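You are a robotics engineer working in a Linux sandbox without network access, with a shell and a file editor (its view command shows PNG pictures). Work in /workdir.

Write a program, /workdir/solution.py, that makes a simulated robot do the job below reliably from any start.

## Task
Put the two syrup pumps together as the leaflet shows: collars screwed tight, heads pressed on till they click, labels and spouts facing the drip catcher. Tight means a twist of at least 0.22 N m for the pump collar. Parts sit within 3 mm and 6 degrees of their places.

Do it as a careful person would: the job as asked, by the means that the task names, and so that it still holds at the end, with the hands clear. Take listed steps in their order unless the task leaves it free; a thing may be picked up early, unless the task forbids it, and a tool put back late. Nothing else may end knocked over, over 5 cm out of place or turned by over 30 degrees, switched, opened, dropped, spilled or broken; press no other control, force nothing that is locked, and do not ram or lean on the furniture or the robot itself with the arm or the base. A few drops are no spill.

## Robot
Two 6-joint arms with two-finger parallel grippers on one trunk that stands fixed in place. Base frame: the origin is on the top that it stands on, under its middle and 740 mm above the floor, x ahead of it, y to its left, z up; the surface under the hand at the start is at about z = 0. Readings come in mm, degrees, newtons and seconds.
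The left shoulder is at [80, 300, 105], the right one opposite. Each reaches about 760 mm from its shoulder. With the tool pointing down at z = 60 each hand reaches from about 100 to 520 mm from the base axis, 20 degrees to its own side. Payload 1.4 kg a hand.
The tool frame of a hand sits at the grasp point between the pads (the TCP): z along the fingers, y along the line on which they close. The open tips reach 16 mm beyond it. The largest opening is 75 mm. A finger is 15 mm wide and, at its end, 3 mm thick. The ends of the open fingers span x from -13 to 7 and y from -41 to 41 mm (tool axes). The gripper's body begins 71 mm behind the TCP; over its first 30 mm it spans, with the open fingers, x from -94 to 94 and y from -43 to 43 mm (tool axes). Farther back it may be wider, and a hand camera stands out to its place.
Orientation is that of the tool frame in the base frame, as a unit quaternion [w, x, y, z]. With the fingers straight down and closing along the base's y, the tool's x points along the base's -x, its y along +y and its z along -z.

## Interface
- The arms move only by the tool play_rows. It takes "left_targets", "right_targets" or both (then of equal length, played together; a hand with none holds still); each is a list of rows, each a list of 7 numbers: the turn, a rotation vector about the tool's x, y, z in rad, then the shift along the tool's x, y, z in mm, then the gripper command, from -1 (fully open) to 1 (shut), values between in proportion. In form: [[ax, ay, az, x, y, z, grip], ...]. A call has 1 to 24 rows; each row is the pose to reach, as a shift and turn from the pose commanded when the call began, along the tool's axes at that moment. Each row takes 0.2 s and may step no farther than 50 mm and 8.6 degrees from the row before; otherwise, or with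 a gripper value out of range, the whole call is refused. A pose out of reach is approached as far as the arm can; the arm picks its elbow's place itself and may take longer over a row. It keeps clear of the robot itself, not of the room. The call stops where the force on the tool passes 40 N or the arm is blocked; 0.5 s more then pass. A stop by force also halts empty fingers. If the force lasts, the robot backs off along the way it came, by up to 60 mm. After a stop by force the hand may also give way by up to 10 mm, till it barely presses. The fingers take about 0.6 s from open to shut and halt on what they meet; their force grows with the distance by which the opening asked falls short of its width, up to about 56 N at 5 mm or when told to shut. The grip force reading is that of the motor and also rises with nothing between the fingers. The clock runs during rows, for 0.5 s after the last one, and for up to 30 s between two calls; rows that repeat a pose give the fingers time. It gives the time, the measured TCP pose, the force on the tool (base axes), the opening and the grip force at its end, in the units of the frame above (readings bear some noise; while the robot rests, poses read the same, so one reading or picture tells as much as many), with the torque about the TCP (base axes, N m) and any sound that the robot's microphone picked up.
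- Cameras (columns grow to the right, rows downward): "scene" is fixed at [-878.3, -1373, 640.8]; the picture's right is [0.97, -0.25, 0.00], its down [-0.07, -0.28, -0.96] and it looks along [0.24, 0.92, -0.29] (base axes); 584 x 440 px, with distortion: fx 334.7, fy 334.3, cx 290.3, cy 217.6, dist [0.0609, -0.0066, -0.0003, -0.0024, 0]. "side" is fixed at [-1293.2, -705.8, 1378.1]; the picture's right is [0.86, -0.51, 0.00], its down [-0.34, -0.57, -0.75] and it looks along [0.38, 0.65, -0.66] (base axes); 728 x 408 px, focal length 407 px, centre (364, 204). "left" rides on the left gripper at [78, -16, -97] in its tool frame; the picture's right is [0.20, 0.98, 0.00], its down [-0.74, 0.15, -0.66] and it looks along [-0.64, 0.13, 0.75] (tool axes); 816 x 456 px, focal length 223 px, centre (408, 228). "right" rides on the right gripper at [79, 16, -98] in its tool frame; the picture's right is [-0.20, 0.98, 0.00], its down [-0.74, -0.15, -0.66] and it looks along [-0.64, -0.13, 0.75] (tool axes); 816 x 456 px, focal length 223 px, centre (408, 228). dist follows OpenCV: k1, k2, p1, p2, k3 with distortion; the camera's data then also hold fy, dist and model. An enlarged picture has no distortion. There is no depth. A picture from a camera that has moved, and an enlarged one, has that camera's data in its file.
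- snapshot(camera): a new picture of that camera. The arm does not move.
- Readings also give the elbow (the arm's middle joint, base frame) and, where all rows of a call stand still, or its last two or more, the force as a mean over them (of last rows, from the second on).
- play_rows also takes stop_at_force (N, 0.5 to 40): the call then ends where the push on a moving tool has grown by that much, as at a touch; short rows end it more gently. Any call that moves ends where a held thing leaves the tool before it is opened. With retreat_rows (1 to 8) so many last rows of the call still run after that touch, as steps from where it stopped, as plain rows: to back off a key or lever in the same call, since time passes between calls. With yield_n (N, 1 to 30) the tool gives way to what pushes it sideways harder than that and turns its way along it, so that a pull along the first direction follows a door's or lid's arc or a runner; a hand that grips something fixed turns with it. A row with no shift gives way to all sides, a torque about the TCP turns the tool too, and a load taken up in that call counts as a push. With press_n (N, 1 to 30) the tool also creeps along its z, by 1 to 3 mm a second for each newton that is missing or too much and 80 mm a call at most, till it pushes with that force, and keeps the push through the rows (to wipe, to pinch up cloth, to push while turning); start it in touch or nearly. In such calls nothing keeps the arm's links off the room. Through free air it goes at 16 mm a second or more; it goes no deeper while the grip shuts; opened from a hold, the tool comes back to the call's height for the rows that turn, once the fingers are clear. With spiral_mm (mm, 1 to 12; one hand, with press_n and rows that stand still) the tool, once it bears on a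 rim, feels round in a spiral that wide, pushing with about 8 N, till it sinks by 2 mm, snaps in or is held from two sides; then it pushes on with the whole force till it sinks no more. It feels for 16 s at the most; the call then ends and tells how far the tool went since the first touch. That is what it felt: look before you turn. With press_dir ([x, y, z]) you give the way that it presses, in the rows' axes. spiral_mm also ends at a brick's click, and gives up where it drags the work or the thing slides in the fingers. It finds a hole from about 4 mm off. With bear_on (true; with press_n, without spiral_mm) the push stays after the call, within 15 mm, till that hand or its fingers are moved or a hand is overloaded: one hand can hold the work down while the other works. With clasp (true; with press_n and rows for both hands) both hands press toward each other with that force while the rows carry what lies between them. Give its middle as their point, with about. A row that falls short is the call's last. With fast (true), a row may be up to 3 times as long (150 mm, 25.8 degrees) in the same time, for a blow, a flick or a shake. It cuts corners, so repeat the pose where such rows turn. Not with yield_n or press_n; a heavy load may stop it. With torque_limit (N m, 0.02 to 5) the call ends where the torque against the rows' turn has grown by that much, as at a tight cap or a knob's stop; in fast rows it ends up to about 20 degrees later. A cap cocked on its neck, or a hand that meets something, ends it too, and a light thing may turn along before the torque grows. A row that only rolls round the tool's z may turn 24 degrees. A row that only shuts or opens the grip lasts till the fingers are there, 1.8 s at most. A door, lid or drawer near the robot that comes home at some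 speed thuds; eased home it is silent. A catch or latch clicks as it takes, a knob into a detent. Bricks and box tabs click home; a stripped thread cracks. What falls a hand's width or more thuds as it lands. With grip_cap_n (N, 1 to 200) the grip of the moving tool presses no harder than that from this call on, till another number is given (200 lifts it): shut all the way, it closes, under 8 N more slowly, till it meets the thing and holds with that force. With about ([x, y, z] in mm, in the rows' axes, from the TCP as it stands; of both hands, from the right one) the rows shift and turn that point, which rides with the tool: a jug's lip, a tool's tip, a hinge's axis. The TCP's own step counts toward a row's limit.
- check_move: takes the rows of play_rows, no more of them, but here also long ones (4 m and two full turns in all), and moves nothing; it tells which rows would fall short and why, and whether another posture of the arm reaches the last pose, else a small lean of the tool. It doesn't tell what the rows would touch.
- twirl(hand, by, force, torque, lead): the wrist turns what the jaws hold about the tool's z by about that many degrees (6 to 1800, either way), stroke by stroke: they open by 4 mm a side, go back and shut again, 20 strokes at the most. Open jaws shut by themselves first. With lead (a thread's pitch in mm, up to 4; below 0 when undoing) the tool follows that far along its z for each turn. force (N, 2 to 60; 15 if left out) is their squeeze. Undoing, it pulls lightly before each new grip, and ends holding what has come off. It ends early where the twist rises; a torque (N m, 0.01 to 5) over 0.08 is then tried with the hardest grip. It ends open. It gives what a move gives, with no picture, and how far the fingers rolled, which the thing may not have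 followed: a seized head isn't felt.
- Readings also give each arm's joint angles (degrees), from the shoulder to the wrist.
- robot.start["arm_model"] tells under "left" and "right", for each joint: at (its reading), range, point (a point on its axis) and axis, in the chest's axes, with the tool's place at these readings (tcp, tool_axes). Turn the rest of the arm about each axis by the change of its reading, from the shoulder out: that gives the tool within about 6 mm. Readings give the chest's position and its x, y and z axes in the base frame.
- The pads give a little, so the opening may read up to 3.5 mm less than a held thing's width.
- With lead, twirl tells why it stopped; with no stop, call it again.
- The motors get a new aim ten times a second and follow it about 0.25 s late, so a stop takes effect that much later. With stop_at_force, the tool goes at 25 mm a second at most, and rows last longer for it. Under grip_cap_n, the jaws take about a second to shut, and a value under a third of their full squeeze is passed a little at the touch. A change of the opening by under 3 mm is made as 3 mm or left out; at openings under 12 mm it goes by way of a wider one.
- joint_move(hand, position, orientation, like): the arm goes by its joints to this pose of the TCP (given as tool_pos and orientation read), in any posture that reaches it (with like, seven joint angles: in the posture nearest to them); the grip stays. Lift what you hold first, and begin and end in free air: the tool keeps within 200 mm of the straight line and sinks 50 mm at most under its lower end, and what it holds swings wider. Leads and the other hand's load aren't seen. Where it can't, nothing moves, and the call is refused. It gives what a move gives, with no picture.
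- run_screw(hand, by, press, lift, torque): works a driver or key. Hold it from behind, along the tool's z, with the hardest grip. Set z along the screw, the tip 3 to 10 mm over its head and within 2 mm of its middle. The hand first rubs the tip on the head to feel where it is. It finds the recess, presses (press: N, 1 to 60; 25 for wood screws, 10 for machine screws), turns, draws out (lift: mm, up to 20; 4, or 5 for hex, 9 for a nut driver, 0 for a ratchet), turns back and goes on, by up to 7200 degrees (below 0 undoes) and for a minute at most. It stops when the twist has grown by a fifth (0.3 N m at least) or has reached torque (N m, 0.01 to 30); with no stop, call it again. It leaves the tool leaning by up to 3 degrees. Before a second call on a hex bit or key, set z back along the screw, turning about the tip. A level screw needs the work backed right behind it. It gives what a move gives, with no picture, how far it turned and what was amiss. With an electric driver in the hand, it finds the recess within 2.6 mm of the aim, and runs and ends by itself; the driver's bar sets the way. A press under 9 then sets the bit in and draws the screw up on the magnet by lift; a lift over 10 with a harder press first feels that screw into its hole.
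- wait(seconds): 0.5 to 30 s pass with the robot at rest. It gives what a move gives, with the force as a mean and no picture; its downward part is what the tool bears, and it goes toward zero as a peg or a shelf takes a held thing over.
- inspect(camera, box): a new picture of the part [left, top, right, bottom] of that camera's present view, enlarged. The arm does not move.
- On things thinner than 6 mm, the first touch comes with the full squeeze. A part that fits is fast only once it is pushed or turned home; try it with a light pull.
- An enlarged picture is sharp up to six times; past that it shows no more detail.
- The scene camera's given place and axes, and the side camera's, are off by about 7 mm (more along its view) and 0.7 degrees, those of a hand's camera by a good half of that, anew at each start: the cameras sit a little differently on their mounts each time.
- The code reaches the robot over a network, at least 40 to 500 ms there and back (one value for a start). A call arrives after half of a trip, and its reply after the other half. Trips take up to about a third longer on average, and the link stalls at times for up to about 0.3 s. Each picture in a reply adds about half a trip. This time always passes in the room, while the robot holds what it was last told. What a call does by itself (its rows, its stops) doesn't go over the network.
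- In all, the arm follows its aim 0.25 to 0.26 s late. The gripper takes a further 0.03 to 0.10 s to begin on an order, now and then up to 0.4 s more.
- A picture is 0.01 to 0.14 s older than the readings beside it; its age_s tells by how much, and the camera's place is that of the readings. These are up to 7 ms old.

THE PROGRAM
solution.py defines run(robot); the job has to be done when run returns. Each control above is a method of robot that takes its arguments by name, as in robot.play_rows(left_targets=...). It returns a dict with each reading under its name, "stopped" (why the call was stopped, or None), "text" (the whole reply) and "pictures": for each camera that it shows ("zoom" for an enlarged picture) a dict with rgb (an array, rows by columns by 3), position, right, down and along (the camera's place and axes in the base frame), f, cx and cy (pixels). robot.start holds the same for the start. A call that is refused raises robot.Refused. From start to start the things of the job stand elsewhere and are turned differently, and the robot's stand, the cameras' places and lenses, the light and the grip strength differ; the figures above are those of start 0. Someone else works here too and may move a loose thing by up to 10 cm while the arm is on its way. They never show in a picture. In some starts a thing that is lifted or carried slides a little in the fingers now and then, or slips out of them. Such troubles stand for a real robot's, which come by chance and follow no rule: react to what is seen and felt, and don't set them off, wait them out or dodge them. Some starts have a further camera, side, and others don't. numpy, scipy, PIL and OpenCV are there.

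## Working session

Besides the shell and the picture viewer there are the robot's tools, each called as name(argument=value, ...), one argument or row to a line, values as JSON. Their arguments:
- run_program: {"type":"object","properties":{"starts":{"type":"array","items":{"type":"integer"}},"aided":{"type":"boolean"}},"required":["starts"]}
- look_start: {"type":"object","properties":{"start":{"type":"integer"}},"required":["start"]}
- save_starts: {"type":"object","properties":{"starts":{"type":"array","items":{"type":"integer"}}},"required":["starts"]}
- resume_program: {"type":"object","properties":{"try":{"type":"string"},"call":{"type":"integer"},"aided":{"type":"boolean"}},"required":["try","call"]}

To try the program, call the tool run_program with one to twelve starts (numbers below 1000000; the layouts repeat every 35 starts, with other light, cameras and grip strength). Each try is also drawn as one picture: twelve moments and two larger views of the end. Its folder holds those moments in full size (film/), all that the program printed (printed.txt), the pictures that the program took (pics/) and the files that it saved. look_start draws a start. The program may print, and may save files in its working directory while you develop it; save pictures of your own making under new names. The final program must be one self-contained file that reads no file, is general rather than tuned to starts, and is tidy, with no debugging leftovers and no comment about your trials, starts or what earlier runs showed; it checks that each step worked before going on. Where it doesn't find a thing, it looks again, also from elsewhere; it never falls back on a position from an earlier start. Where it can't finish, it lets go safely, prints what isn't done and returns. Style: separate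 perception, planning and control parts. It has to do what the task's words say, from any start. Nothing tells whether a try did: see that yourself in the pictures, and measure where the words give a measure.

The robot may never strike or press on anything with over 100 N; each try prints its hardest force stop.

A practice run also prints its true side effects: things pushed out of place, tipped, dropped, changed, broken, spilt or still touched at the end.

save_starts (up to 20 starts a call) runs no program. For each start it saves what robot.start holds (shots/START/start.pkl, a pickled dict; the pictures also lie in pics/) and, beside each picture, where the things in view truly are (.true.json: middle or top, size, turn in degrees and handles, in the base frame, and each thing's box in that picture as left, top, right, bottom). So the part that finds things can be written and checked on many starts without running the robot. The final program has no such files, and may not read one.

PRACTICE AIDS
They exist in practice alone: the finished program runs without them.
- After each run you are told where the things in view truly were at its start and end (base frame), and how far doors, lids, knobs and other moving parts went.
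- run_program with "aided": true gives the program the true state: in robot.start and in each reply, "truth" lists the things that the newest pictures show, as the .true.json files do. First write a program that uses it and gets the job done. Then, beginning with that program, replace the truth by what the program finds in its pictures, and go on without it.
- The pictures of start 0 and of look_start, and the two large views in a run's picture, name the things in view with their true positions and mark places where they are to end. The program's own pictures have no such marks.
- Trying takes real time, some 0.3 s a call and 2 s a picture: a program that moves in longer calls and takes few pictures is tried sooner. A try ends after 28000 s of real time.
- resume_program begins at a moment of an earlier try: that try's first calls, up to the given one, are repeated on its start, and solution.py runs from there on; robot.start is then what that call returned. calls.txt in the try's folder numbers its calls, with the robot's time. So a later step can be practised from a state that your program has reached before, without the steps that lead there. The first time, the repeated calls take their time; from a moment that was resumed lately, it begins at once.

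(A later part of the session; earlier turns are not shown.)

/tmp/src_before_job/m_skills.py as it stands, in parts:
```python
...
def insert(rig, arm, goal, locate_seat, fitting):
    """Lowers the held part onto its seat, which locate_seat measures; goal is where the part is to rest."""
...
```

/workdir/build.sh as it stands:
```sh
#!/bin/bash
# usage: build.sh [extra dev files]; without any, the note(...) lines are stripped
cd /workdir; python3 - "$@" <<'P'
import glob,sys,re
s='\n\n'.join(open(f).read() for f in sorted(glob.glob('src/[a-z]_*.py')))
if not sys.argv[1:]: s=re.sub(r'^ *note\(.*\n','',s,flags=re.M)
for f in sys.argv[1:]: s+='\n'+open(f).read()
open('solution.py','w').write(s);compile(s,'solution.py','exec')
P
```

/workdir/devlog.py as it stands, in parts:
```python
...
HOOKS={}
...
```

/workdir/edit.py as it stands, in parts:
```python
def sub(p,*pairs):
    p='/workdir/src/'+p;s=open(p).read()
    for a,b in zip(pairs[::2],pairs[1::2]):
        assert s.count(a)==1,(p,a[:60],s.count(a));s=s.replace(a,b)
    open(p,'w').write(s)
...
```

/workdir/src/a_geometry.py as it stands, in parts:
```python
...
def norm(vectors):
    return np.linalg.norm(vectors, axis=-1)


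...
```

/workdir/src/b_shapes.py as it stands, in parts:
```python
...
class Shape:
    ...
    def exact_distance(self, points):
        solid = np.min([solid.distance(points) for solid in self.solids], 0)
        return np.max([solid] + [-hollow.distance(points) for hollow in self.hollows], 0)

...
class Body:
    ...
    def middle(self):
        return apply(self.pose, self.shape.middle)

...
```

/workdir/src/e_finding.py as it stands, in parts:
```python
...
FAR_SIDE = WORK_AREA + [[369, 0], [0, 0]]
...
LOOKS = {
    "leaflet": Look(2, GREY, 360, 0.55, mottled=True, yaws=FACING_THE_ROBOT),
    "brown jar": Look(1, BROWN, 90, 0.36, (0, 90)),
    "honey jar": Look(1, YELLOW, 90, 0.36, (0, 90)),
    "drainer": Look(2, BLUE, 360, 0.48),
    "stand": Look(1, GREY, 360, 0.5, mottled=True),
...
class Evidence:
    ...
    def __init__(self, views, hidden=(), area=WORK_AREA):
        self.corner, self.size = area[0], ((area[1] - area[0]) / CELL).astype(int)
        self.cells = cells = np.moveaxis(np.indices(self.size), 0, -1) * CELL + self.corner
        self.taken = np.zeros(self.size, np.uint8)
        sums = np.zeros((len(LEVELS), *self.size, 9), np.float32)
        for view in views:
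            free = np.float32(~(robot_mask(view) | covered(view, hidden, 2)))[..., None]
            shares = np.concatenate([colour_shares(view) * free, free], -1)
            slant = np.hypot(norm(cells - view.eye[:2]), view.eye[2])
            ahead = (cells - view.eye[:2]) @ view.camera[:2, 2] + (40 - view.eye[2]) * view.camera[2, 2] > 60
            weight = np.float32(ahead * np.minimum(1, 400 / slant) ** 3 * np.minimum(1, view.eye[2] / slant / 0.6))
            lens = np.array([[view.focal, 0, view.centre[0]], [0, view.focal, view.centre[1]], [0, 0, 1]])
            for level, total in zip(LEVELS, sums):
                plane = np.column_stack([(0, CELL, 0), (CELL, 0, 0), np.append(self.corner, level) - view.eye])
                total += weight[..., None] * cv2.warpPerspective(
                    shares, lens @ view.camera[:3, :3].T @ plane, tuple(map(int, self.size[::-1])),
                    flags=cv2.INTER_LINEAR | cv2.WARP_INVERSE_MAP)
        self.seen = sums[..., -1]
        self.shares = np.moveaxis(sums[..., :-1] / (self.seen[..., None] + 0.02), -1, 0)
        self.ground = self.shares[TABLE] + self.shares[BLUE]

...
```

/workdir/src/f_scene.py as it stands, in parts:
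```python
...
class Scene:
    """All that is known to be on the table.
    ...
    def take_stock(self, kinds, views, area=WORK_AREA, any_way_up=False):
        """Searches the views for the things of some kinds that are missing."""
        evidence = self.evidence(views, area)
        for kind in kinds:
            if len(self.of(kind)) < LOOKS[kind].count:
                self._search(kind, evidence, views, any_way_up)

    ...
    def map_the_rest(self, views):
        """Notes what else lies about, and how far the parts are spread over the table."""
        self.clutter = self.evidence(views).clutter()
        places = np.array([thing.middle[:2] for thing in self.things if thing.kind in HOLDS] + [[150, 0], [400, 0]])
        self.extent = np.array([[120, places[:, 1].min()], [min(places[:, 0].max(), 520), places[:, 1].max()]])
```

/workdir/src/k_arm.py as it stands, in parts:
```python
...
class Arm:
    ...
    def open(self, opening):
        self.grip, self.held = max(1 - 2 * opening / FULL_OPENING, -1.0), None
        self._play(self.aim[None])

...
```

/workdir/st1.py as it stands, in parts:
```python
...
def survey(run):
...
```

```bash
cd /workdir && export OMP_NUM_THREADS=1 && ls -la --time-style=full-iso runs/055_start61/pics | tail -3; ls -lat --time-style=full-iso runs/055_start61 | head -8; cat devlog.py; dmesg 2>/dev/null | tail -5; free -m; awk '/STEP 15/{f=1} f' runs/045_start26/notes.txt | grep '^[0-9]' | grep "move\|STEP\|gripped" | cut -c1-170
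```

```text
-rw-r--r-- 1 agent agent 491036 1970-01-01 00:00:00.000000000 +0000 965_zoom.png
-rw-r--r-- 1 agent agent    197 1970-01-01 00:00:00.000000000 +0000 998_zoom.json
-rw-r--r-- 1 agent agent 455694 1970-01-01 00:00:00.000000000 +0000 998_zoom.png
total 114976
drwxr-xr-x   2 agent agent   69632 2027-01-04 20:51:49.238998811 +0000 .link
-rw-r--r--   1 agent agent   68637 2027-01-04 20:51:48.195879733 +0000 notes.txt
-rw-r--r--   1 agent agent  629255 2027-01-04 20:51:48.155879732 +0000 im1258zoom.png
drwxr-xr-x   4 agent agent   12288 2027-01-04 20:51:48.143879731 +0000 .
drwxr-xr-x   2 agent agent   20480 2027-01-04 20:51:48.130085747 +0000 pics
-rw-r--r--   1 agent agent  591011 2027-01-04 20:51:36.747879250 +0000 im1254zoom.png
-rw-r--r--   1 agent agent  568169 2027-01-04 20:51:30.639878993 +0000 im1248zoom.png

# ---------------------------------------------------------------- dev only
import pickle as _pk, time as _tm, traceback as _tb, base64 as _b64
np.set_printoptions(precision=1,suppress=True,linewidth=170)
_T=[0];_R=[None];_N=[]
class Logged:
    def __init__(s,robot,n=0):
        s._r=robot;s.start=robot.start;s.Refused=robot.Refused;s.log=[];s.n=n;s._rec('start',{},robot.start);_R[0]=s
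    def _rec(s,name,kw,r):
        d={k:v for k,v in r.items() if k!='pictures'};d['pictures']={}
        for c,p in r.get('pictures',{}).items():
            d['pictures'][c]={k:v for k,v in p.items() if k!='rgb'}
            cv2.imwrite(f'im{s.n:04d}{c}.png',p['rgb'][...,::-1])
        s.log.append((s.n,name,kw,d));s.n+=1;s.last=r;_T[0]=r.get('time',_T[0])
        for l in r.get('text','').split('\n'):
            if any(w in l.lower() for w in('sound','click','thud','crack','heard','microphone')): note('SOUND '+l[:150])
    def __getattr__(s,name):
        def call(**kw):
            r=getattr(s._r,name)(**kw);s._rec(name,kw,r);return r
        return call
    def save(s): _pk.dump(s.log,open('log.pkl','wb'));_pk.dump(_N,open('fits.pkl','wb'))
def _vd(v):
    n=[e[0] for e in _R[0].log if e[3]['pictures']][-1] if not hasattr(v,'n') else v.n
    return dict(n=n,hand=v.hand,focal=v.focal,centre=v.centre,joints=v.joints,play=v.play,opening=v.opening,camera=v.camera,mount=v.mount)
_view=Arm.view
def _numbered(self,box=None):
    v=_view(self,box);v.n=_R[0].n-1;return v
Arm.view=_numbered
def note(text,thing=None,fit=None,views=(),others=(),axes=None):
    R=_R[0]
    if R is None: return
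    if fit is not None:
        d=difference(pose(fit.pose[:3,:3],apply(fit.pose,thing.shape.middle)),pose(thing.pose[:3,:3],thing.middle))
        if axes is not None: d=np.r_[d[:3]@axes[:3,:3],d[3:]@axes[:3,:3]]
        _N.append(dict(text=text,kind=thing.kind,before=thing.pose.copy(),pose=fit.pose,support=fit.support,views=[_vd(v) for v in views],others=[(o.kind,o.pose.copy()) for o in others if hasattr(o,'kind')]))
        text='#%d %s %s s%.2f n%d d%s at %s'%(len(_N)-1,text,thing.kind,fit.support,fit.seen,d,fit.pose[:3,3])
    open('notes.txt','a').write('%d t%.0f %s\n'%(R.n-1,_T[0],text))
def checkpoint(job,name):
    rig=job.rig;S=rig.scene;T=S.things+S.lost
    st=dict(n=_R[0].n-1,models={h:m.values for h,m in rig.models.items()},things=[(t.kind,t.pose,t.fitted) for t in T],labels=[t.label_known for t in T],lost=len(S.lost),heights=np.int8(S.clutter.shape.heights),extent=S.extent,
        pumps=[({r:T.index(t) for r,t in p.parts.items()},p.heights,p.clicked) for p in job.pumps],
        arms={h:dict(joints=a.joints,opening=a.opening,hold=a.hold and a.hold.__dict__,grip=a.grip,play=a.play,aim=a.aim,lead=a.lead,load=a.load,held=T.index(a.held) if a.held else None) for h,a in rig.arms.items()},name=name)
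    _pk.dump(st,open(f'state_{name}.pkl','wb'));note('CHECKPOINT %s'%name);_R[0].save()
def restore(job,st):
    rig=job.rig;S=rig.scene
    for h,v in st['models'].items(): rig.models[h].values=v
    T=[Thing(SHAPES[k],p,k,f,l) for (k,p,f),l in zip(st['things'],st['labels'])];S.things,S.lost=T[:len(T)-st['lost']],T[len(T)-st['lost']:];S.clutter=Body(Relief(np.float64(st['heights']),2*CELL),shift(*WORK_AREA[0]));S.extent=st['extent']
    for p,(parts,heights,clicked) in zip(job.pumps,st['pumps']): p.parts,p.heights,p.clicked={r:T[i] for r,i in parts.items()},heights,clicked
    for h,d in st['arms'].items():
        a=rig.arms[h];a.grip,a.play,a.aim,a.lead,a.load=d['grip'],d['play'],d['aim'],d['lead'],d['load'];a.hold=d['hold'] and Hold(**d['hold']);a.held=None if d['held'] is None else T[d['held']]
HOOKS={}
def run(robot):
    st=_pk.loads(_b64.b64decode(STATE)) if 'STATE' in globals() else None
    R=Logged(robot,st['n'] if st else 0);job=Job(R);steps=job.steps();first=0
    if st: restore(job,st);first=st['name']+1
    def wrapped(k,name,f):
        def g():
            note('STEP %d %s'%(k,name));f();checkpoint(job,k)
            if k in HOOKS: HOOKS[k](job)
        return name,g
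    job.steps=lambda:[wrapped(k,*s) for k,s in enumerate(steps)][first:globals().get('LAST',99)+1]
    try:
        if 'first' in HOOKS: HOOKS['first'](job)
        job.run()
    except Exception as e:
        note(_tb.format_exc());print('CRASH',repr(e)[:200])
    finally:
        note('cpu %.0f'%_tm.process_time());R.save()
               total        used        free      shared  buff/cache   available
Mem:            3984         379        3263          13         605        3604
Swap:              0           0           0
1141 t1741 STEP 15 fit the head of the honey jar
1141 t1741 move head left tilt 0 final False
1155 t1777 STEP 15 fit the head of the honey jar
1155 t1777 move head left tilt 170 final False
1168 t1806 gripped 16.3 of 18.0 miss 1.7
1182 t1831 gripped 26.5 of 28.0 miss 2.2
1223 t1890 STEP 16 set the head of the brown jar right
1224 t1890 STEP 17 set the head of the honey jar right
1225 t1890 STEP 18 take the hands clear
```

```bash
cd /workdir && for d in runs/055_start6*; do echo $d $(stat -c %y $d/im0000left.png | cut -c12-19) $(stat -c %y $d/notes.txt | cut -c12-19); done; cat src/k_arm.py | sed -n 1,207p
```

```text
runs/055_start60 20:07:36 20:48:13
runs/055_start61 20:07:35 20:51:48
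runs/055_start62 20:07:17 20:45:51
runs/055_start63 20:07:19 20:46:29
runs/055_start64 20:07:18 20:44:32
runs/055_start65 20:07:51 20:39:37
runs/055_start66 20:07:18 20:43:11
runs/055_start67 20:07:37 20:48:11
runs/055_start68 20:07:53 20:46:06
runs/055_start69 20:07:34 20:46:43
# ======================================================================================
# Control: moving an arm and taking pictures
# ======================================================================================


class Setback(Exception):
    """A step didn't go as planned; the text says how."""


class Unreachable(Setback):
    """A motion wasn't begun, for want of a way to its end."""


class HeldUp(Setback):
    """A motion was ended on its way."""


class Mislaid(Setback):
    """A thing isn't where it was taken to be."""

    def __init__(self, thing, text):
        super().__init__(text)
        self.thing = thing


class Arm:
    """One arm: its latest readings, what it holds, and motions given as true poses of the tool.

    aim is the pose last commanded. The joints are soft, so fine motions command them a little
    beyond their goal (lead), and how far they stay behind their aim tells how hard they press.
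    load is the pose of the held thing in the tool frame, twist the torque on the tool about the vertical.
    """

    def __init__(self, robot, model):
        self.robot, self.model, self.hand = robot, model, model.hand
        self.grip, self.play, self.joints, self.lead = -1.0, 0.0, None, np.zeros(6)
        self.held, self.load, self.hold, self.clicked = None, None, None, False
        self._read(robot.start)
        self.aim = self.reading

    def _read(self, reply, passed=()):
        w, x, y, z = reply[f"{self.hand}_orientation"]
        self.reading = pose(Rotation.from_quat([x, y, z, w]).as_matrix(), reply[f"{self.hand}_tool_pos"])
        before, self.joints = self.joints, joint_angles(self.hand, self.reading)
        if not np.isfinite(self.joints).all():
            self.joints = np.delete(reply[f"{self.hand}_joint angles"], 2)
        if before is not None:
            for swing in np.diff([before[0], *passed, self.joints[0]]):
                self.play = float(np.clip(self.play - swing / 0.12, -1, 1))
        self.opening, self.twist = reply[f"{self.hand}_opening"], reply[f"{self.hand}_wrist_torque"][2]
        self.clicked |= any(sound in str(reply.get("heard")) for sound in ("click", "snap"))
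        if self.held:
            self.held.pose = self.tool @ self.load

    @property
    def tool(self):
        return self.model.tool(self.joints, self.play)

    @property
    def eye(self):
        return apply(self.tool, self.model.mount()[:3, 3])

    def is_at(self, joints):
        return np.abs(self.joints - joints).max() < 5

    def bodies(self):
        return arm_bodies(self.hand, self.joints, self.tool, self.opening)

    def force(self):
        """The force at the pads that best explains how far the joints stay behind their aim."""
        lag = np.nan_to_num(joint_angles(self.hand, self.aim) - self.joints)
        give = levers(self.hand, self.joints, PAD)[:, :3] / JOINT_STIFFNESS[:, None]
        return np.linalg.lstsq(give / JOINT_STICKING[:, None], lag / JOINT_STICKING, rcond=None)[0]

    def _call(self, control, **arguments):
        try:
            return control(**arguments)
        except self.robot.Refused as refusal:
            raise Setback(f"the robot refused a call: {refusal}") from refusal

    def _play(self, readings, **options):
        """Plays one call through tool poses as the motors read them."""
        steps = inverse(self.aim) @ readings
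        rows = np.column_stack([np.radians(rotation_vector(steps[:, :3, :3])), steps[:, :3, 3],
                                np.full(len(steps), self.grip)])
        reply = self._call(self.robot.play_rows, **{f"{self.hand}_targets": rows.tolist()}, **options)
        swings = joint_angles(self.hand, readings)[:, 0]
        self._read(reply, [] if reply["stopped"] else swings[np.abs(swings - swings[-1]) > 0.5])
        short = "out of reach" in reply["text"] and norm(difference(readings[-1], self.reading) * (3, 3, 3, 1, 1, 1)) > 6
        self.aim = self.reading if reply["stopped"] or short else readings[-1]
        if self.held and (self.opening < self.hold.width - 6 or "left the tool" in (reply["stopped"] or "")):
            thing, self.held = self.held, None
            raise Mislaid(thing, f"the {thing.kind} slipped out of the fingers")
        if reply["stopped"] or short:
            raise HeldUp(f"the {self.hand} arm was held up: {reply['stopped'] or 'a pose was out of reach'}")

    def _trace(self, path, step, rest=1):
        """Commands the postures of a path, in rows of at most step mm, and rests for some rows."""
        poses = np.concatenate([self.aim[None], tool_pose(self.hand, np.asarray(path))])
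        gaps = difference(poses[1:], poses[:-1])
        effort = np.maximum(norm(gaps[:, :3]) / min(step / 2, 7.8), norm(gaps[:, 3:]) / step) + 1e-6
        effort = np.concatenate([[0], np.cumsum(effort)])
        marks = np.linspace(0, effort[-1], int(effort[-1]) + 2)[1:]
        index = np.clip(np.searchsorted(effort, marks) - 1, 0, len(gaps) - 1)
        rows = [blend(poses[k], poses[k + 1], (mark - effort[k]) / (effort[k + 1] - effort[k]))
                for k, mark in zip(index, marks)]
        for part in np.array_split(np.array(rows + rows[-1:] * rest), (len(rows) + rest - 1) // 24 + 1):
            self._play(part)

    def follow(self, path):
        """Travels through free air along a path of postures, and backs off along it if it is held up."""
        self.lead = np.zeros(6)
        try:
            self._trace(path[1:], 22.0 if self.held else 36.0, rest=2)
        except HeldUp:
            reached = np.argmin(norm((path - self.joints) * JOINT_WEIGHTS))
            self._trace(path[reached::-1][:12], 15.0)
            raise

    def _postures(self, tools):
        path = self.model.motor_angles(tools, self.play)
        if joint_margin(path).min() < -0.5:
            raise Unreachable(f"the {self.hand} arm can't reach the pose")
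        return path

    def through(self, tools, step=12.0, force=(0.0, 0.0, 0.0), point=PAD):
        """Moves through poses, and leans on the joints so that they exert a force at a point of the tool."""
        leaning = levers(self.hand, self.joints, point)[:, :3] @ force / JOINT_STIFFNESS
        self._trace(self._postures(tools) + self.lead + leaning, step, rest=2)

    def line(self, tool, step=12.0):
        self.through(blend(self.tool, tool, np.linspace(0, 1, 7)[1:]), step)

    def steer(self, tool, gain=0.7):
        """Adds to the lead what the tool falls short of a pose."""
        self.lead = np.clip(self.lead + gain * (self._postures(tool) - self._postures(self.tool)), -2.5, 2.5)

    def level_with(self, tool):
        """A pose moved to the tool's present height."""
        return moved(tool, (0, 0, self.tool[2, 3] - tool[2, 3]))

    def miss(self, tool, point=PAD):
        """How far a point of the tool, and what is near it, is from where a pose would put it."""
        error = difference(tool @ shift(*point), self.tool @ shift(*point))
        return np.hypot(norm(error[3:]), np.radians(norm(error[:3])) * 30)

    def settle(self, tool, tolerance=1.0, point=PAD):
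        """Brings the tool, in free air, as near to a pose as the joints' friction allows."""
        if self.miss(tool) > 3:
            self.line(tool)
        for _ in range(5):
            if self.miss(tool, point) < tolerance:
                break
            self.steer(tool)
            self.through(tool[None])

    def lower(self, tool, push=3.0, steered=np.inf, step=3.0, point=PAD):
        """Lowers the tool to a pose below it, or till a push doesn't get it further; returns the height still to go.

        It is steered sideways as long as it is higher than steered above that pose.
        """
        asked = left = self.tool[2, 3] - tool[2, 3]
        pushing = 0.0
        while left > 0.4 and pushing <= push:
            if left > steered and not pushing:
                self.steer(self.level_with(tool))
            asked = left - 2.5 if pushing else max(asked - min(step, max(left, 1.5)), left - step - 2.5)
            self.through(moved(tool, (0, 0, asked))[None], 8.0, (0, 0, -pushing), point)
            before, left = left, self.tool[2, 3] - tool[2, 3]
            note('  lower left %.1f asked %.1f push %.1f side %s strain %s' % (left, asked, pushing, (self.tool - tool)[:2, 3], self.force()))
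            pushing = pushing + 1.5 if before - left < 0.9 and left - asked > 1.5 else max(pushing - 1.5, 0.0)
        return left

    def wiggle(self, radius=4.0):
        """Circles and rocks the tool a little, while it goes on pressing."""
        angles = np.linspace(0, 4 * np.pi, 17)[1:]
        sizes = radius * np.sin(angles / 4)[:, None] ** 0.5
        offsets = np.zeros((len(angles), 6))
        offsets[:, 2:5] = np.column_stack([0.4 * np.sin(1.5 * angles), np.cos(angles), np.sin(angles)])
        aims = np.array([displaced(self.aim, self.aim[:3, 3], offset) for offset in offsets * np.nan_to_num(sizes)])
        self._play(np.concatenate([aims, [self.aim] * 2]))

    def relax(self):
        """Takes back whatever the arm presses with."""
        self.lead = np.zeros(6)
        self._trace(self.joints[None], 8.0)

    def open(self, opening):
        self.grip, self.held = max(1 - 2 * opening / FULL_OPENING, -1.0), None
        self._play(self.aim[None])

    def shut(self, force):
        self.grip = 1.0
        self._play(self.aim[None], grip_cap_n=force)

    def view(self, box=None):
        """A picture of the hand camera: the whole of it, or a box enlarged."""
        if box is None:
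            picture = self._call(self.robot.snapshot, camera=self.hand)["pictures"][self.hand]
        else:
            picture = self._call(self.robot.inspect, camera=self.hand, box=box.tolist())["pictures"]["zoom"]
        axes = np.column_stack([picture["right"], picture["down"], picture["along"]])
        camera = pose(Rotation.from_matrix(axes).as_matrix(), picture["position"])
        joints = joint_angles(self.hand, camera @ inverse(CAMERA_MOUNT[self.hand]))
        return View(self.hand, np.ascontiguousarray(picture["rgb"], np.uint8), picture["f"],
                    np.array([picture["cx"], picture["cy"]]) - 0.5, joints, self.play, self.opening,
                    self.model.camera(joints, self.play), self.model.mount())
```

```bash
cd /workdir && cat probe2.py | head -30; python3 - <<'P'
import glob,json
f=sorted(glob.glob('/workdir/shots/*/pics/*.true.json'))[0];print(str(json.load(open(f)))[:700])
P
```

```text
def run(robot):
    rig=Rig(robot);arm=rig.arms['right']
    goal=np.array([10,-30,110,79,133,-101.])
    arm.follow(np.linspace(arm.joints,goal,30))
    r=robot.snapshot(camera='right');cv2.imwrite('w.png',r['pictures']['right']['rgb'][...,::-1])
    print([(t['centre'],t['yaw'],t.get('tilt')) for t in r.get('truth',[]) if 'head' in t['name']])
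{'time_s': 0.0, 'things': [{'name': 'syrup stand', 'centre': [319.0, 16.0, 24.0], 'size': [176.0, 132.0, 48.0], 'yaw': -95.0, 'tilt': 0, 'foot_top_z': [0.0, 48.0], 'box': [0, 0, 129, 98]}, {'name': 'drip catcher', 'centre': [195.0, 30.0, 9.0], 'size': [160.0, 54.0, 17.0], 'yaw': -90.0, 'tilt': 0, 'foot_top_z': [0.0, 17.0]}, {'name': 'brown sugar jar', 'centre': [358.0, 180.0, 67.0], 'size': [56.0, 56.0, 134.0], 'yaw': 85.0, 'tilt': 0, 'foot_top_z': [0.0, 134.0], 'box': [1, 17, 300, 191]}, {'name': 'pump barrel', 'centre': [145.0, 167.0, 11.0], 'size': [32.0, 32.0, 133.0], 'yaw': -90.0, 'tilt': 85, 'foot_top_z': [-14.0, 36.0]}, {'name': 'pump spring', 'centre': [339.0, 267.0, 15.0], 'size': [
```

```bash
cd /workdir && cat > exp22.py <<'P'

LAST=0
def _cmp(job):
    names={'syrup stand':'stand','drip catcher':'catcher','brown sugar jar':'brown jar','honey jar':'honey jar','pump barrel':'barrel','pump spring':'spring','pump plunger':'plunger','pump collar':'collar','pump head':'head','parts drainer':'drainer','leaflet':'leaflet'}
    T=[]
    for n,name,kw,d in _R[0].log:
        for t in d.get('truth') or []:
            if t['name'] in names and not any(k==names[t['name']] and norm(c-t['centre'])<5 for k,c,_ in T): T.append((names[t['name']],np.array(t['centre']),t.get('tilt')))
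    S=job.scene.things
    wrong=[(t.kind,t.middle.round()) for t in S if not any(k==t.kind and norm(c-t.middle)<22 for k,c,_ in T) and not (t.kind=='leaflet' and t.middle[1]<-450)]
    missed=[(k,c,a) for k,c,a in T if not any(k==t.kind and norm(c-t.middle)<22 for t in S) and not (k=='leaflet' and c[1]<-700)]
    _pk.dump(T,open('truth.pkl','wb'));print('SURVEY',len(T),'wrong',wrong,'missed',missed)
HOOKS[0]=_cmp
P
./build.sh devlog.py exp22.py
```

```text
(no output)
```

run_program(
  starts=[375,376,377,378,379,380,381,382,383,384,373,374],
  aided=true,
)

```text
start 375: the program ran to its end; ended at 82 s after 40 calls; force stops 0; side effects: none; picture: runs/056_start375/film.png
truly, at the start (base frame, mm): syrup stand middle [409.0, 395.0, 24.0], turned -78.0 degrees; drip catcher middle [205.0, 383.0, 9.0], turned 11.0 degrees; brown sugar jar middle [448.0, 602.0, 67.0], turned 22.0 degrees; pump barrel middle [356.0, 585.0, 11.0], turned 164.0 degrees; pump spring middle [207.0, 629.0, 15.0], turned -87.0 degrees; pump plunger middle [295.0, 602.0, 46.0], turned -90.0 degrees; honey jar middle [395.0, 212.0, 67.0], turned -8.0 degrees; pump barrel middle [81.0, 134.0, 11.0], turned 64.0 degrees; pump spring middle [537.0, 318.0, 15.0], turned 109.0 degrees; pump plunger middle [289.0, 161.0, 46.0], turned -87.0 degrees; pump collar middle [426.0, 703.0, 16.0], turned -60.0 degrees; pump head middle [160.0, 481.0, 14.0], turned 119.0 degrees; pump collar middle [390.0, 80.0, 16.0], turned 143.0 degrees; pump head middle [308.0, 53.0, 22.0], turned 14.0 degrees; parts drainer middle [295.0, 630.0, 24.0], turned -90.0 degrees; lacquer rice box middle [375.0, -435.0, 25.0], turned -90.0 degrees
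truly, at the end (base frame, mm): syrup stand middle [409.0, 395.0, 24.0], turned -78.0 degrees; drip catcher middle [205.0, 383.0, 9.0], turned 11.0 degrees; brown sugar jar middle [448.0, 602.0, 67.0], turned 22.0 degrees; pump barrel middle [356.0, 585.0, 11.0], turned 164.0 degrees; pump spring middle [207.0, 629.0, 15.0], turned -87.0 degrees; pump plunger middle [295.0, 602.0, 46.0], turned -90.0 degrees; honey jar middle [395.0, 212.0, 67.0], turned -8.0 degrees; pump barrel middle [81.0, 134.0, 11.0], turned 64.0 degrees; pump spring middle [537.0, 318.0, 15.0], turned 109.0 degrees; pump plunger middle [289.0, 161.0, 46.0], turned -87.0 degrees; pump collar middle [426.0, 703.0, 16.0], turned -60.0 degrees; pump head middle [160.0, 481.0, 14.0], turned 119.0 degrees; pump collar middle [390.0, 80.0, 16.0], turned 143.0 degrees; pump head middle [308.0, 53.0, 22.0], turned 14.0 degrees
SURVEY 17 wrong [('leaflet', array([589., 579., 132.]))] missed []
Both pumps are assembled.

start 376: the simulator could not run this start; take another

start 377: the simulator could not run this start; take another

start 378: the simulator could not run this start; take another

start 379: the program ran to its end; ended at 78 s after 40 calls; force stops 0; side effects: none; picture: runs/056_start379/film.png
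truly, at the start (base frame, mm): syrup stand middle [422.0, 200.0, 24.0], turned -91.0 degrees; drip catcher middle [189.0, 171.0, 9.0], turned -154.0 degrees; brown sugar jar middle [166.0, 426.0, 67.0], turned -157.0 degrees; pump barrel middle [417.0, 614.0, 11.0], turned -133.0 degrees; pump plunger middle [286.0, 448.0, 46.0], turned -91.0 degrees; honey jar middle [496.0, -49.0, 67.0], turned -62.0 degrees; pump barrel middle [259.0, 70.0, 11.0], turned 90.0 degrees; pump spring middle [465.0, -190.0, 15.0], turned 91.0 degrees; pump collar middle [202.0, 305.0, 16.0], turned -17.0 degrees; pump head middle [396.0, 388.0, 14.0], turned -133.0 degrees; pump collar middle [390.0, -60.0, 16.0], turned -94.0 degrees; pump head middle [198.0, -101.0, 14.0], turned 59.0 degrees; rice box cover middle [413.0, -350.0, 18.0], turned -90.0 degrees; long divider middle [281.0, -350.0, 24.0], turned -90.0 degrees; short divider middle [245.0, -350.0, 24.0], turned -90.0 degrees; divider stand middle [245.0, -350.0, 9.0], turned -90.0 degrees
truly, at the end (base frame, mm): syrup stand middle [422.0, 200.0, 24.0], turned -91.0 degrees; drip catcher middle [189.0, 171.0, 9.0], turned -154.0 degrees; brown sugar jar middle [166.0, 426.0, 67.0], turned -157.0 degrees; pump barrel middle [417.0, 614.0, 11.0], turned -133.0 degrees; pump spring middle [254.0, 269.0, 15.0], turned 96.0 degrees; pump plunger middle [286.0, 448.0, 46.0], turned -91.0 degrees; honey jar middle [496.0, -49.0, 67.0], turned -62.0 degrees; pump barrel middle [259.0, 70.0, 11.0], turned 90.0 degrees; pump collar middle [202.0, 305.0, 16.0], turned -17.0 degrees; pump head middle [396.0, 388.0, 14.0], turned -133.0 degrees; pump collar middle [390.0, -60.0, 16.0], turned -94.0 degrees; pump head middle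 [198.0, -101.0, 14.0], turned 59.0 degrees; parts drainer middle [286.0, 476.0, 24.0], turned -91.0 degrees; short divider middle [245.0, -350.0, 24.0], turned -90.0 degrees; short divider middle [209.0, -350.0, 24.0], turned -90.0 degrees; long divider middle [281.0, -350.0, 24.0], turned -90.0 degrees
SURVEY 17 wrong [('leaflet', array([599., 388., 132.]))] missed []
Both pumps are assembled.

start 380: the simulator could not run this start; take another

start 381: the simulator could not run this start; take another

start 382: the simulator could not run this start; take another

start 383: the simulator could not run this start; take another

start 384: the simulator could not run this start; take another

start 373: the program did not end by itself; ended at 81 s after 40 calls; force stops 0; side effects: none; picture: runs/056_start373/film.png
truly, at the start (base frame, mm): syrup stand middle [414.0, -4.0, 24.0], turned 96.0 degrees; drip catcher middle [155.0, 51.0, 9.0], turned 161.0 degrees; brown sugar jar middle [449.0, 241.0, 67.0], turned 16.0 degrees; pump barrel middle [195.0, 252.0, 11.0], turned 24.0 degrees; pump spring middle [365.0, 194.0, 15.0], turned -139.0 degrees; pump plunger middle [295.0, 202.0, 46.0], turned -90.0 degrees; honey jar middle [452.0, -269.0, 67.0], turned -107.0 degrees; pump barrel middle [256.0, -94.0, 11.0], turned 51.0 degrees; pump spring middle [369.0, -152.0, 15.0], turned 19.0 degrees; pump plunger middle [295.0, -247.0, 46.0], turned -89.0 degrees; pump collar middle [451.0, 320.0, 16.0], turned 74.0 degrees; pump head middle [143.0, -113.0, 14.0], turned -166.0 degrees; pump collar middle [629.0, -98.0, 16.0], turned 155.0 degrees; pump head middle [158.0, -213.0, 14.0], turned -10.0 degrees; parts drainer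 middle [296.0, -275.0, 24.0], turned -89.0 degrees; parts drainer middle [295.0, 230.0, 24.0], turned -90.0 degrees
truly, at the end (base frame, mm): syrup stand middle [414.0, -4.0, 24.0], turned 96.0 degrees; drip catcher middle [155.0, 51.0, 9.0], turned 161.0 degrees; brown sugar jar middle [449.0, 241.0, 67.0], turned 16.0 degrees; pump barrel middle [195.0, 252.0, 11.0], turned 24.0 degrees; pump spring middle [365.0, 194.0, 15.0], turned -139.0 degrees; pump plunger middle [295.0, 202.0, 46.0], turned -90.0 degrees; honey jar middle [452.0, -269.0, 67.0], turned -107.0 degrees; pump barrel middle [256.0, -94.0, 11.0], turned 51.0 degrees; pump spring middle [369.0, -152.0, 15.0], turned 19.0 degrees; pump plunger middle [295.0, -247.0, 46.0], turned -89.0 degrees; pump collar middle [451.0, 320.0, 16.0], turned 74.0 degrees; pump head middle [143.0, -113.0, 14.0], turned -166.0 degrees; pump collar middle [629.0, -98.0, 16.0], turned 155.0 degrees; pump head middle [158.0, -213.0, 14.0], turned -10.0 degrees; short divider middle [209.0, -550.0, 24.0], turned -90.0 degrees; short divider middle [245.0, -550.0, 24.0], turned -90.0 degrees

start 374: the program ran to its end; ended at 81 s after 40 calls; force stops 0; side effects: none; picture: runs/056_start374/film.png
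truly, at the start (base frame, mm): syrup stand middle [413.0, -15.0, 24.0], turned -94.0 degrees; drip catcher middle [240.0, -73.0, 9.0], turned -153.0 degrees; brown sugar jar middle [413.0, 157.0, 67.0], turned -164.0 degrees; pump barrel middle [162.0, 114.0, 11.0], turned -37.0 degrees; pump spring middle [269.0, 357.0, 15.0], turned 109.0 degrees; pump plunger middle [282.0, 189.0, 46.0], turned -94.0 degrees; honey jar middle [552.0, -167.0, 67.0], turned 42.0 degrees; pump barrel middle [507.0, -339.0, 11.0], turned 92.0 degrees; pump plunger middle [331.0, -264.0, 46.0], turned -88.0 degrees; pump collar middle [382.0, 310.0, 16.0], turned 51.0 degrees; pump head middle [340.0, 215.0, 14.0], turned -179.0 degrees; pump collar middle [235.0, -355.0, 16.0], turned -49.0 degrees; pump head middle [285.0, 48.0, 14.0], turned 58.0 degrees; parts drainer middle [331.0, -292.0, 24.0], turned -88.0 degrees; parts drainer middle [284.0, 217.0, 24.0], turned -94.0 degrees; leaflet middle [604.0, 195.0, 133.0], turned -91.0 degrees
truly, at the end (base frame, mm): syrup stand middle [413.0, -15.0, 24.0], turned -94.0 degrees; drip catcher middle [240.0, -73.0, 9.0], turned -153.0 degrees; brown sugar jar middle [413.0, 157.0, 67.0], turned -164.0 degrees; pump barrel middle [162.0, 114.0, 11.0], turned -37.0 degrees; pump spring middle [269.0, 357.0, 15.0], turned 109.0 degrees; pump plunger middle [282.0, 189.0, 46.0], turned -94.0 degrees; honey jar middle [552.0, -167.0, 67.0], turned 42.0 degrees; pump barrel middle [507.0, -339.0, 11.0], turned 92.0 degrees; pump plunger middle [331.0, -264.0, 46.0], turned -88.0 degrees; pump collar middle [382.0, 310.0, 16.0], turned 51.0 degrees; pump head middle [340.0, 215.0, 14.0], turned -179.0 degrees; pump collar middle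 [235.0, -355.0, 16.0], turned -49.0 degrees; pump head middle [285.0, 48.0, 14.0], turned 58.0 degrees; short divider middle [245.0, -550.0, 24.0], turned -90.0 degrees; short divider middle [209.0, -550.0, 24.0], turned -90.0 degrees; long divider middle [281.0, -550.0, 24.0], turned -90.0 degrees
SURVEY 17 wrong [] missed []
Both pumps are assembled.
```

```bash
cd /workdir && export OMP_NUM_THREADS=1 && sed -n 100,200p src/b_shapes.py; cat > mem2.py <<'P'
import tracemalloc
from st1 import *
import st1
tracemalloc.start(1)
def wrapf(o,n):
    f=getattr(o,n) if not isinstance(o,dict) else o[n]
    def g(*a,**k):
        c0=tracemalloc.get_traced_memory()[0];tracemalloc.reset_peak();t=time.time();r=f(*a,**k);c,p=tracemalloc.get_traced_memory()
        if p-c0>12e6: print(n,[x for x in a if isinstance(x,str)],'base %d peak +%d kept +%d  %.1fs'%(c0/1e6,(p-c0)/1e6,(c-c0)/1e6,time.time()-t))
        return r
    if isinstance(o,dict): o[n]=g
    else: setattr(o,n,g)
wrapf(Evidence,'__init__');wrapf(Evidence,'candidates');wrapf(Evidence,'clutter');wrapf(Evidence,'explain');wrapf(st1.__dict__,'fit_pose');wrapf(Scene,'_has_room')
V,st=survey('055_start65')
S=Scene();k=list(LOOKS)
S.take_stock(k[:1],V,FAR_SIDE);S.take_stock(k[1:3],V);S.take_stock(k[3:6],V);S.take_stock(k[1:],V);S.map_the_rest(V)
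for s in tracemalloc.take_snapshot().statistics('lineno')[:6]: print(s)
P
python3 mem2.py
```

```text
class Shape:
    """The form of one kind of thing: solids less hollows, and the edges that pictures show of it."""

    def __init__(self, solids, hollows=(), marks=()):
        self.solids, self.hollows, self.marks = solids, hollows, marks
        outlines = np.vstack([solid.outline(z) for solid in solids for z in solid.sections[:, 0]])
        self.low, self.high = outlines.min(0), outlines.max(0)
        self.middle, self.radius = (self.low + self.high) / 2, norm(self.high - self.low) / 2
        self.step = max(0.6, (np.prod(self.high - self.low) / 4e5) ** (1 / 3))

    def exact_distance(self, points):
        solid = np.min([solid.distance(points) for solid in self.solids], 0)
        return np.max([solid] + [-hollow.distance(points) for hollow in self.hollows], 0)

    @cached_property
    def grid(self):
        axes = [np.arange(low, high + self.step, self.step) for low, high in zip(self.low, self.high)]
        return self.exact_distance(np.stack(np.meshgrid(*axes, indexing="ij"), -1)).astype(np.float32)

    def distance(self, points):
        """Signed distance of points, given in the shape's frame, from its surface."""
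        boxed = np.clip(points, self.low, self.high)
        inner = ndimage.map_coordinates(self.grid, np.moveaxis((boxed - self.low) / self.step, -1, 0),
                                        order=1, mode="nearest")
        outer = norm(points - boxed)
        return np.where(outer > 0, np.hypot(np.maximum(inner, 0), outer), inner)

    def blocks(self, points, eye, margin):
        """Which points are hidden from the eye by the shape, grown by the margin."""
        way = eye - points + 1e-9
        ends = np.stack([(self.low - margin - points) / way, (self.high + margin - points) / way])
        first, last = np.maximum(ends.min(0).max(1), 0), np.minimum(ends.max(0).min(1), 1)
        hidden, crossing = np.zeros(len(points), bool), first < last
        share = first[crossing, None] + (last - first)[crossing, None] * np.linspace(0, 1, 36 if self.radius < 100 else 60) ** 1.4
        probes = points[crossing, None] + share[..., None] * way[crossing, None]
        hidden[crossing] = self.distance(probes).min(1, initial=np.inf) < margin
        return hidden

    @cached_property
    def fixed_edges(self):
        """Points a millimetre apart on the outlines, and their directions."""
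        lines = [solid.outline(z) for solid in self.solids for z in solid.creases()]
        lines += [hollow.outline(z) for hollow in self.hollows for z in hollow.sections[:, 0]]
        points, ways = (np.vstack(part) for part in zip(*(along_line(line, 1.0) for line in lines)))
        on_surface = np.abs(self.exact_distance(points)) < 0.35
        return points[on_surface], ways[on_surface]

    @cached_property
    def mark_edges(self):
        """For each mark: points a millimetre apart on its outline, their directions, and the way it faces."""
        return [(*along_line(mark, 1.0), unit(np.cross(*np.diff(mark[:3], axis=0)))) for mark in self.marks]

    @cached_property
    def ribs(self):
        return np.array([rib for solid in self.solids for rib in solid.ribs()])

    def edges(self, eye, spacing):
        """Points on the edges, contours and marks as seen from the eye, and their directions."""
        start, end, radii = self.ribs[:, :3], self.ribs[:, 3:6], self.ribs[:, 6:]
        length, axis = norm(end - start), unit(end - start)
        height = ((eye - start) * axis).sum(1)
        outward = eye - start - height[:, None] * axis
        cosine = (radii[:, 0] + (radii[:, 1] - radii[:, 0]) * height / length) / norm(outward)
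        stride = max(int(round(spacing)), 1)
        found = [(self.fixed_edges[0][::stride], self.fixed_edges[1][::stride])]
        for points, ways, normal in self.mark_edges:
            plain = np.flatnonzero(unit(eye - points) @ normal > 0.3)[::stride]
            found.append((points[plain], ways[plain]))
        for k in np.flatnonzero(np.abs(cosine) < 1):
            sideways = np.sqrt(1 - cosine[k] ** 2) * np.cross(axis[k], unit(outward[k]))
            for side in (1, -1) if radii[k].any() else (0,):
                normal = cosine[k] * unit(outward[k]) + side * sideways
                found.append(along_line(np.array([start[k], end[k]]) + np.outer(radii[k], normal), stride))
        return np.vstack([part[0] for part in found]), np.vstack([part[1] for part in found])

    @cached_property
    def skins(self):
        """For each solid, points that cover its outside."""
        spacing = np.clip(self.radius / 9, 4.0, 12.0)
        skins = [solid.surface(spacing) for solid in self.solids]
        return [skin[np.unique(np.round(skin / spacing * 3), axis=0, return_index=True)[1]] for skin in skins]

    @cached_property
    def surface(self):
        points = np.vstack(self.skins)
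        return points[np.abs(self.exact_distance(points)) < 0.5]


@dataclass(eq=False)
class Body:
    """A shape at a place."""
    shape: Shape
    pose: np.ndarray

    @property
    def middle(self):
        return apply(self.pose, self.shape.middle)

    @property
    def points(self):
__init__ [] base 18 peak +99 kept +75  1.0s
candidates ['leaflet'] base 94 peak +23 kept +0  0.5s
fit_pose [] base 94 peak +62 kept +12  0.6s
fit_pose [] base 106 peak +22 kept +0  0.4s
fit_pose [] base 106 peak +12 kept +0  0.2s
fit_pose [] base 106 peak +12 kept +0  0.2s
fit_pose [] base 106 peak +28 kept +4  0.5s
fit_pose [] base 110 peak +21 kept +2  0.4s
fit_pose [] base 113 peak +19 kept +0  0.3s
fit_pose [] base 113 peak +27 kept +3  0.4s
fit_pose [] base 116 peak +24 kept +3  0.5s
fit_pose [] base 119 peak +24 kept +0  0.5s
fit_pose [] base 119 peak +25 kept +0  0.4s
fit_pose [] base 119 peak +23 kept +3  0.4s
fit_pose [] base 123 peak +17 kept +0  0.3s
fit_pose [] base 123 peak +23 kept +2  0.4s
fit_pose [] base 125 peak +23 kept +1  0.4s
fit_pose [] base 126 peak +22 kept +0  0.4s
fit_pose [] base 126 peak +20 kept +0  0.3s
fit_pose [] base 126 peak +22 kept +0  0.3s
fit_pose [] base 126 peak +22 kept +0  0.4s
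fit_pose [] base 126 peak +23 kept +1  0.4s
fit_pose [] base 127 peak +23 kept +0  0.4s
fit_pose [] base 127 peak +15 kept +0  0.3s
__init__ [] base 75 peak +117 kept +100  1.0s
candidates ['brown jar'] base 176 peak +23 kept +0  0.4s
fit_pose [] base 176 peak +58 kept +1  0.5s
fit_pose [] base 178 peak +12 kept +0  0.3s
fit_pose [] base 178 peak +12 kept +0  0.3s
fit_pose [] base 178 peak +14 kept +0  0.4s
fit_pose [] base 178 peak +14 kept +0  0.3s
candidates ['honey jar'] base 178 peak +23 kept +0  0.3s
fit_pose [] base 178 peak +14 kept +0  0.5s
fit_pose [] base 178 peak +15 kept +0  0.4s
fit_pose [] base 178 peak +14 kept +0  0.5s
fit_pose [] base 178 peak +15 kept +0  0.4s
fit_pose [] base 178 peak +14 kept +0  0.5s
fit_pose [] base 178 peak +15 kept +0  0.4s
fit_pose [] base 178 peak +15 kept +0  0.5s
fit_pose [] base 178 peak +15 kept +0  0.4s
fit_pose [] base 178 peak +14 kept +0  0.5s
fit_pose [] base 178 peak +15 kept +0  0.4s
fit_pose [] base 178 peak +14 kept +0  0.5s
fit_pose [] base 178 peak +14 kept +0  0.4s
__init__ [] base 77 peak +117 kept +100  1.0s
candidates ['drainer'] base 178 peak +26 kept +0  1.8s
fit_pose [] base 178 peak +69 kept +1  0.7s
fit_pose [] base 180 peak +21 kept +0  0.4s
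fit_pose [] base 180 peak +20 kept +0  0.5s
fit_pose [] base 180 peak +20 kept +0  0.4s
fit_pose [] base 180 peak +19 kept +0  0.5s
fit_pose [] base 180 peak +19 kept +0  0.4s
fit_pose [] base 180 peak +20 kept +0  0.5s
fit_pose [] base 180 peak +20 kept +0  0.4s
fit_pose [] base 180 peak +20 kept +0  0.5s
fit_pose [] base 180 peak +19 kept +0  0.4s
fit_pose [] base 180 peak +28 kept +1  0.5s
fit_pose [] base 181 peak +27 kept +0  0.4s
fit_pose [] base 181 peak +21 kept +0  0.5s
fit_pose [] base 181 peak +21 kept +0  0.4s
fit_pose [] base 181 peak +19 kept +0  0.4s
fit_pose [] base 181 peak +19 kept +0  0.4s
fit_pose [] base 181 peak +28 kept +0  0.5s
fit_pose [] base 181 peak +26 kept +0  0.4s
fit_pose [] base 181 peak +21 kept +0  0.5s
fit_pose [] base 181 peak +21 kept +0  0.4s
candidates ['stand'] base 181 peak +28 kept +0  2.1s
fit_pose [] base 181 peak +73 kept +1  1.2s
fit_pose [] base 183 peak +27 kept +0  1.0s
fit_pose [] base 183 peak +27 kept +0  0.8s
fit_pose [] base 183 peak +31 kept +0  1.0s
fit_pose [] base 183 peak +26 kept +0  1.0s
fit_pose [] base 183 peak +26 kept +0  0.8s
fit_pose [] base 183 peak +23 kept +0  0.9s
fit_pose [] base 183 peak +28 kept +0  1.0s
fit_pose [] base 183 peak +21 kept +0  0.9s
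fit_pose [] base 183 peak +29 kept +0  1.0s
fit_pose [] base 183 peak +28 kept +0  1.0s
fit_pose [] base 183 peak +31 kept +0  0.9s
fit_pose [] base 183 peak +23 kept +0  1.0s
fit_pose [] base 183 peak +23 kept +0  0.8s
fit_pose [] base 183 peak +22 kept +0  0.9s
fit_pose [] base 183 peak +28 kept +0  1.0s
fit_pose [] base 183 peak +27 kept +0  0.9s
candidates ['catcher'] base 183 peak +35 kept +0  0.9s
fit_pose [] base 183 peak +55 kept +1  0.5s
fit_pose [] base 185 peak +34 kept +0  0.4s
fit_pose [] base 185 peak +34 kept +0  0.5s
fit_pose [] base 185 peak +34 kept +0  0.4s
fit_pose [] base 185 peak +29 kept +0  0.5s
fit_pose [] base 185 peak +36 kept +0  0.5s
fit_pose [] base 185 peak +20 kept +0  0.4s
fit_pose [] base 185 peak +16 kept +0  0.4s
fit_pose [] base 185 peak +37 kept +0  0.5s
__init__ [] base 84 peak +117 kept +100  1.0s
candidates ['barrel'] base 185 peak +30 kept +0  1.5s
fit_pose [] base 185 peak +63 kept +1  0.5s
fit_pose [] base 187 peak +14 kept +0  0.4s
fit_pose [] base 187 peak +18 kept +0  0.5s
fit_pose [] base 187 peak +18 kept +0  0.4s
fit_pose [] base 187 peak +12 kept +0  0.4s
fit_pose [] base 187 peak +17 kept +0  0.4s
fit_pose [] base 187 peak +14 kept +0  0.4s
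fit_pose [] base 187 peak +23 kept +0  0.5s
fit_pose [] base 187 peak +12 kept +0  0.4s
fit_pose [] base 187 peak +18 kept +0  0.4s
fit_pose [] base 187 peak +12 kept +0  0.4s
candidates ['plunger'] base 187 peak +26 kept +0  0.1s
fit_pose [] base 187 peak +13 kept +0  0.3s
candidates ['collar'] base 187 peak +25 kept +0  0.1s
fit_pose [] base 187 peak +38 kept +1  0.3s
fit_pose [] base 188 peak +12 kept +0  0.2s
fit_pose [] base 188 peak +12 kept +0  0.2s
fit_pose [] base 188 peak +18 kept +0  0.3s
fit_pose [] base 188 peak +12 kept +0  0.3s
fit_pose [] base 188 peak +16 kept +0  0.3s
fit_pose [] base 188 peak +15 kept +0  0.2s
fit_pose [] base 188 peak +12 kept +0  0.2s
fit_pose [] base 188 peak +18 kept +0  0.3s
candidates ['head'] base 188 peak +31 kept +0  0.9s
fit_pose [] base 188 peak +41 kept +1  0.4s
fit_pose [] base 190 peak +15 kept +0  0.3s
fit_pose [] base 190 peak +15 kept +0  0.4s
fit_pose [] base 190 peak +13 kept +0  0.3s
fit_pose [] base 190 peak +12 kept +0  0.4s
fit_pose [] base 190 peak +12 kept +0  0.3s
fit_pose [] base 190 peak +13 kept +0  0.3s
candidates ['spring'] base 190 peak +33 kept +0  0.1s
__init__ [] base 89 peak +117 kept +100  0.9s
clutter [] base 190 peak +28 kept +2  0.0s
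/workdir/src/d_fitting.py:47: size=44.7 MiB, count=100, average=458 KiB
/workdir/st1.py:9: size=17.0 MiB, count=97, average=180 KiB
/workdir/src/b_shapes.py:118: size=15.8 MiB, count=24, average=673 KiB
/workdir/src/c_calibration.py:60: size=5816 KiB, count=32, average=182 KiB
/workdir/src/e_finding.py:170: size=2143 KiB, count=2, average=1072 KiB
/workdir/src/b_shapes.py:146: size=678 KiB, count=50, average=13.6 KiB
```

```bash
cd /workdir && export OMP_NUM_THREADS=1 && python3 - <<'P'
import sys; sys.path.insert(0,'/workdir')
from edit import *
sub('e_finding.py','''        self.seen = sums[..., -1]
        self.shares = np.moveaxis(sums[..., :-1] / (self.seen[..., None] + 0.02), -1, 0)
''','''        self.seen, self.shares = sums[..., -1], np.moveaxis(sums[..., :-1], -1, 0)
        self.shares /= self.seen + 0.02
''')
sub('b_shapes.py','''        axes = [np.arange(low, high + self.step, self.step) for low, high in zip(self.low, self.high)]
        return self.exact_distance(np.stack(np.meshgrid(*axes, indexing="ij"), -1)).astype(np.float32)
''','''        x, y, z = (np.arange(low, high + self.step, self.step) for low, high in zip(self.low, self.high))
        layers = (np.stack(np.meshgrid(part, y, z, indexing="ij"), -1) for part in np.array_split(x, 8))
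        return np.concatenate([np.float32(self.exact_distance(layer)) for layer in layers])
''')
P
time python3 mem1.py; head -25 src/a_geometry.py
```

```text
start peak 10 now 10
import peak 89 now 89
views peak 115 now 115
leaflet peak 226 now 202
jars peak 286 now 209
3 peak 286 now 229
all peak 293 now 194
map peak 300 now 254
{'robot': 0.372096, 0: 1.116288, 1: 1.116288}
"""Assembles the two syrup pumps of the leaflet with a two-armed robot.

Parts of this file:
  geometry     poses, arm kinematics and the shapes of the parts
  perception   self-calibration, finding the parts, measuring their poses
  planning     clearance checks, paths, grasps and ways to bring a part to its place
  control      arm motions and the skills that pick, fit, screw and press
  job          the steps of the leaflet in their order, each one checked

Lengths are in mm, angles in degrees, forces in N. A pose is a 4 x 4 matrix in the base frame.
"""
import itertools
from contextlib import suppress
from dataclasses import dataclass, field, replace
from functools import cached_property, lru_cache, partial

import cv2
import numpy as np
from scipy import ndimage
from scipy.sparse.csgraph import dijkstra
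from scipy.spatial.transform import Rotation

# ======================================================================================
# Geometry: poses and kinematics
# ======================================================================================
real	0m43.660s
user	0m44.400s
sys	0m0.471s
```

```bash
cd /workdir && export OMP_NUM_THREADS=1 && ./build.sh devlog.py && (timeout 550 python3 mock.py 008_start0 2>&1 | tail -3); rm -rf runs/056_*
```

```text
Both pumps are assembled.
008_start0 sim 1413 s, 555 calls, cpu 73 s
```

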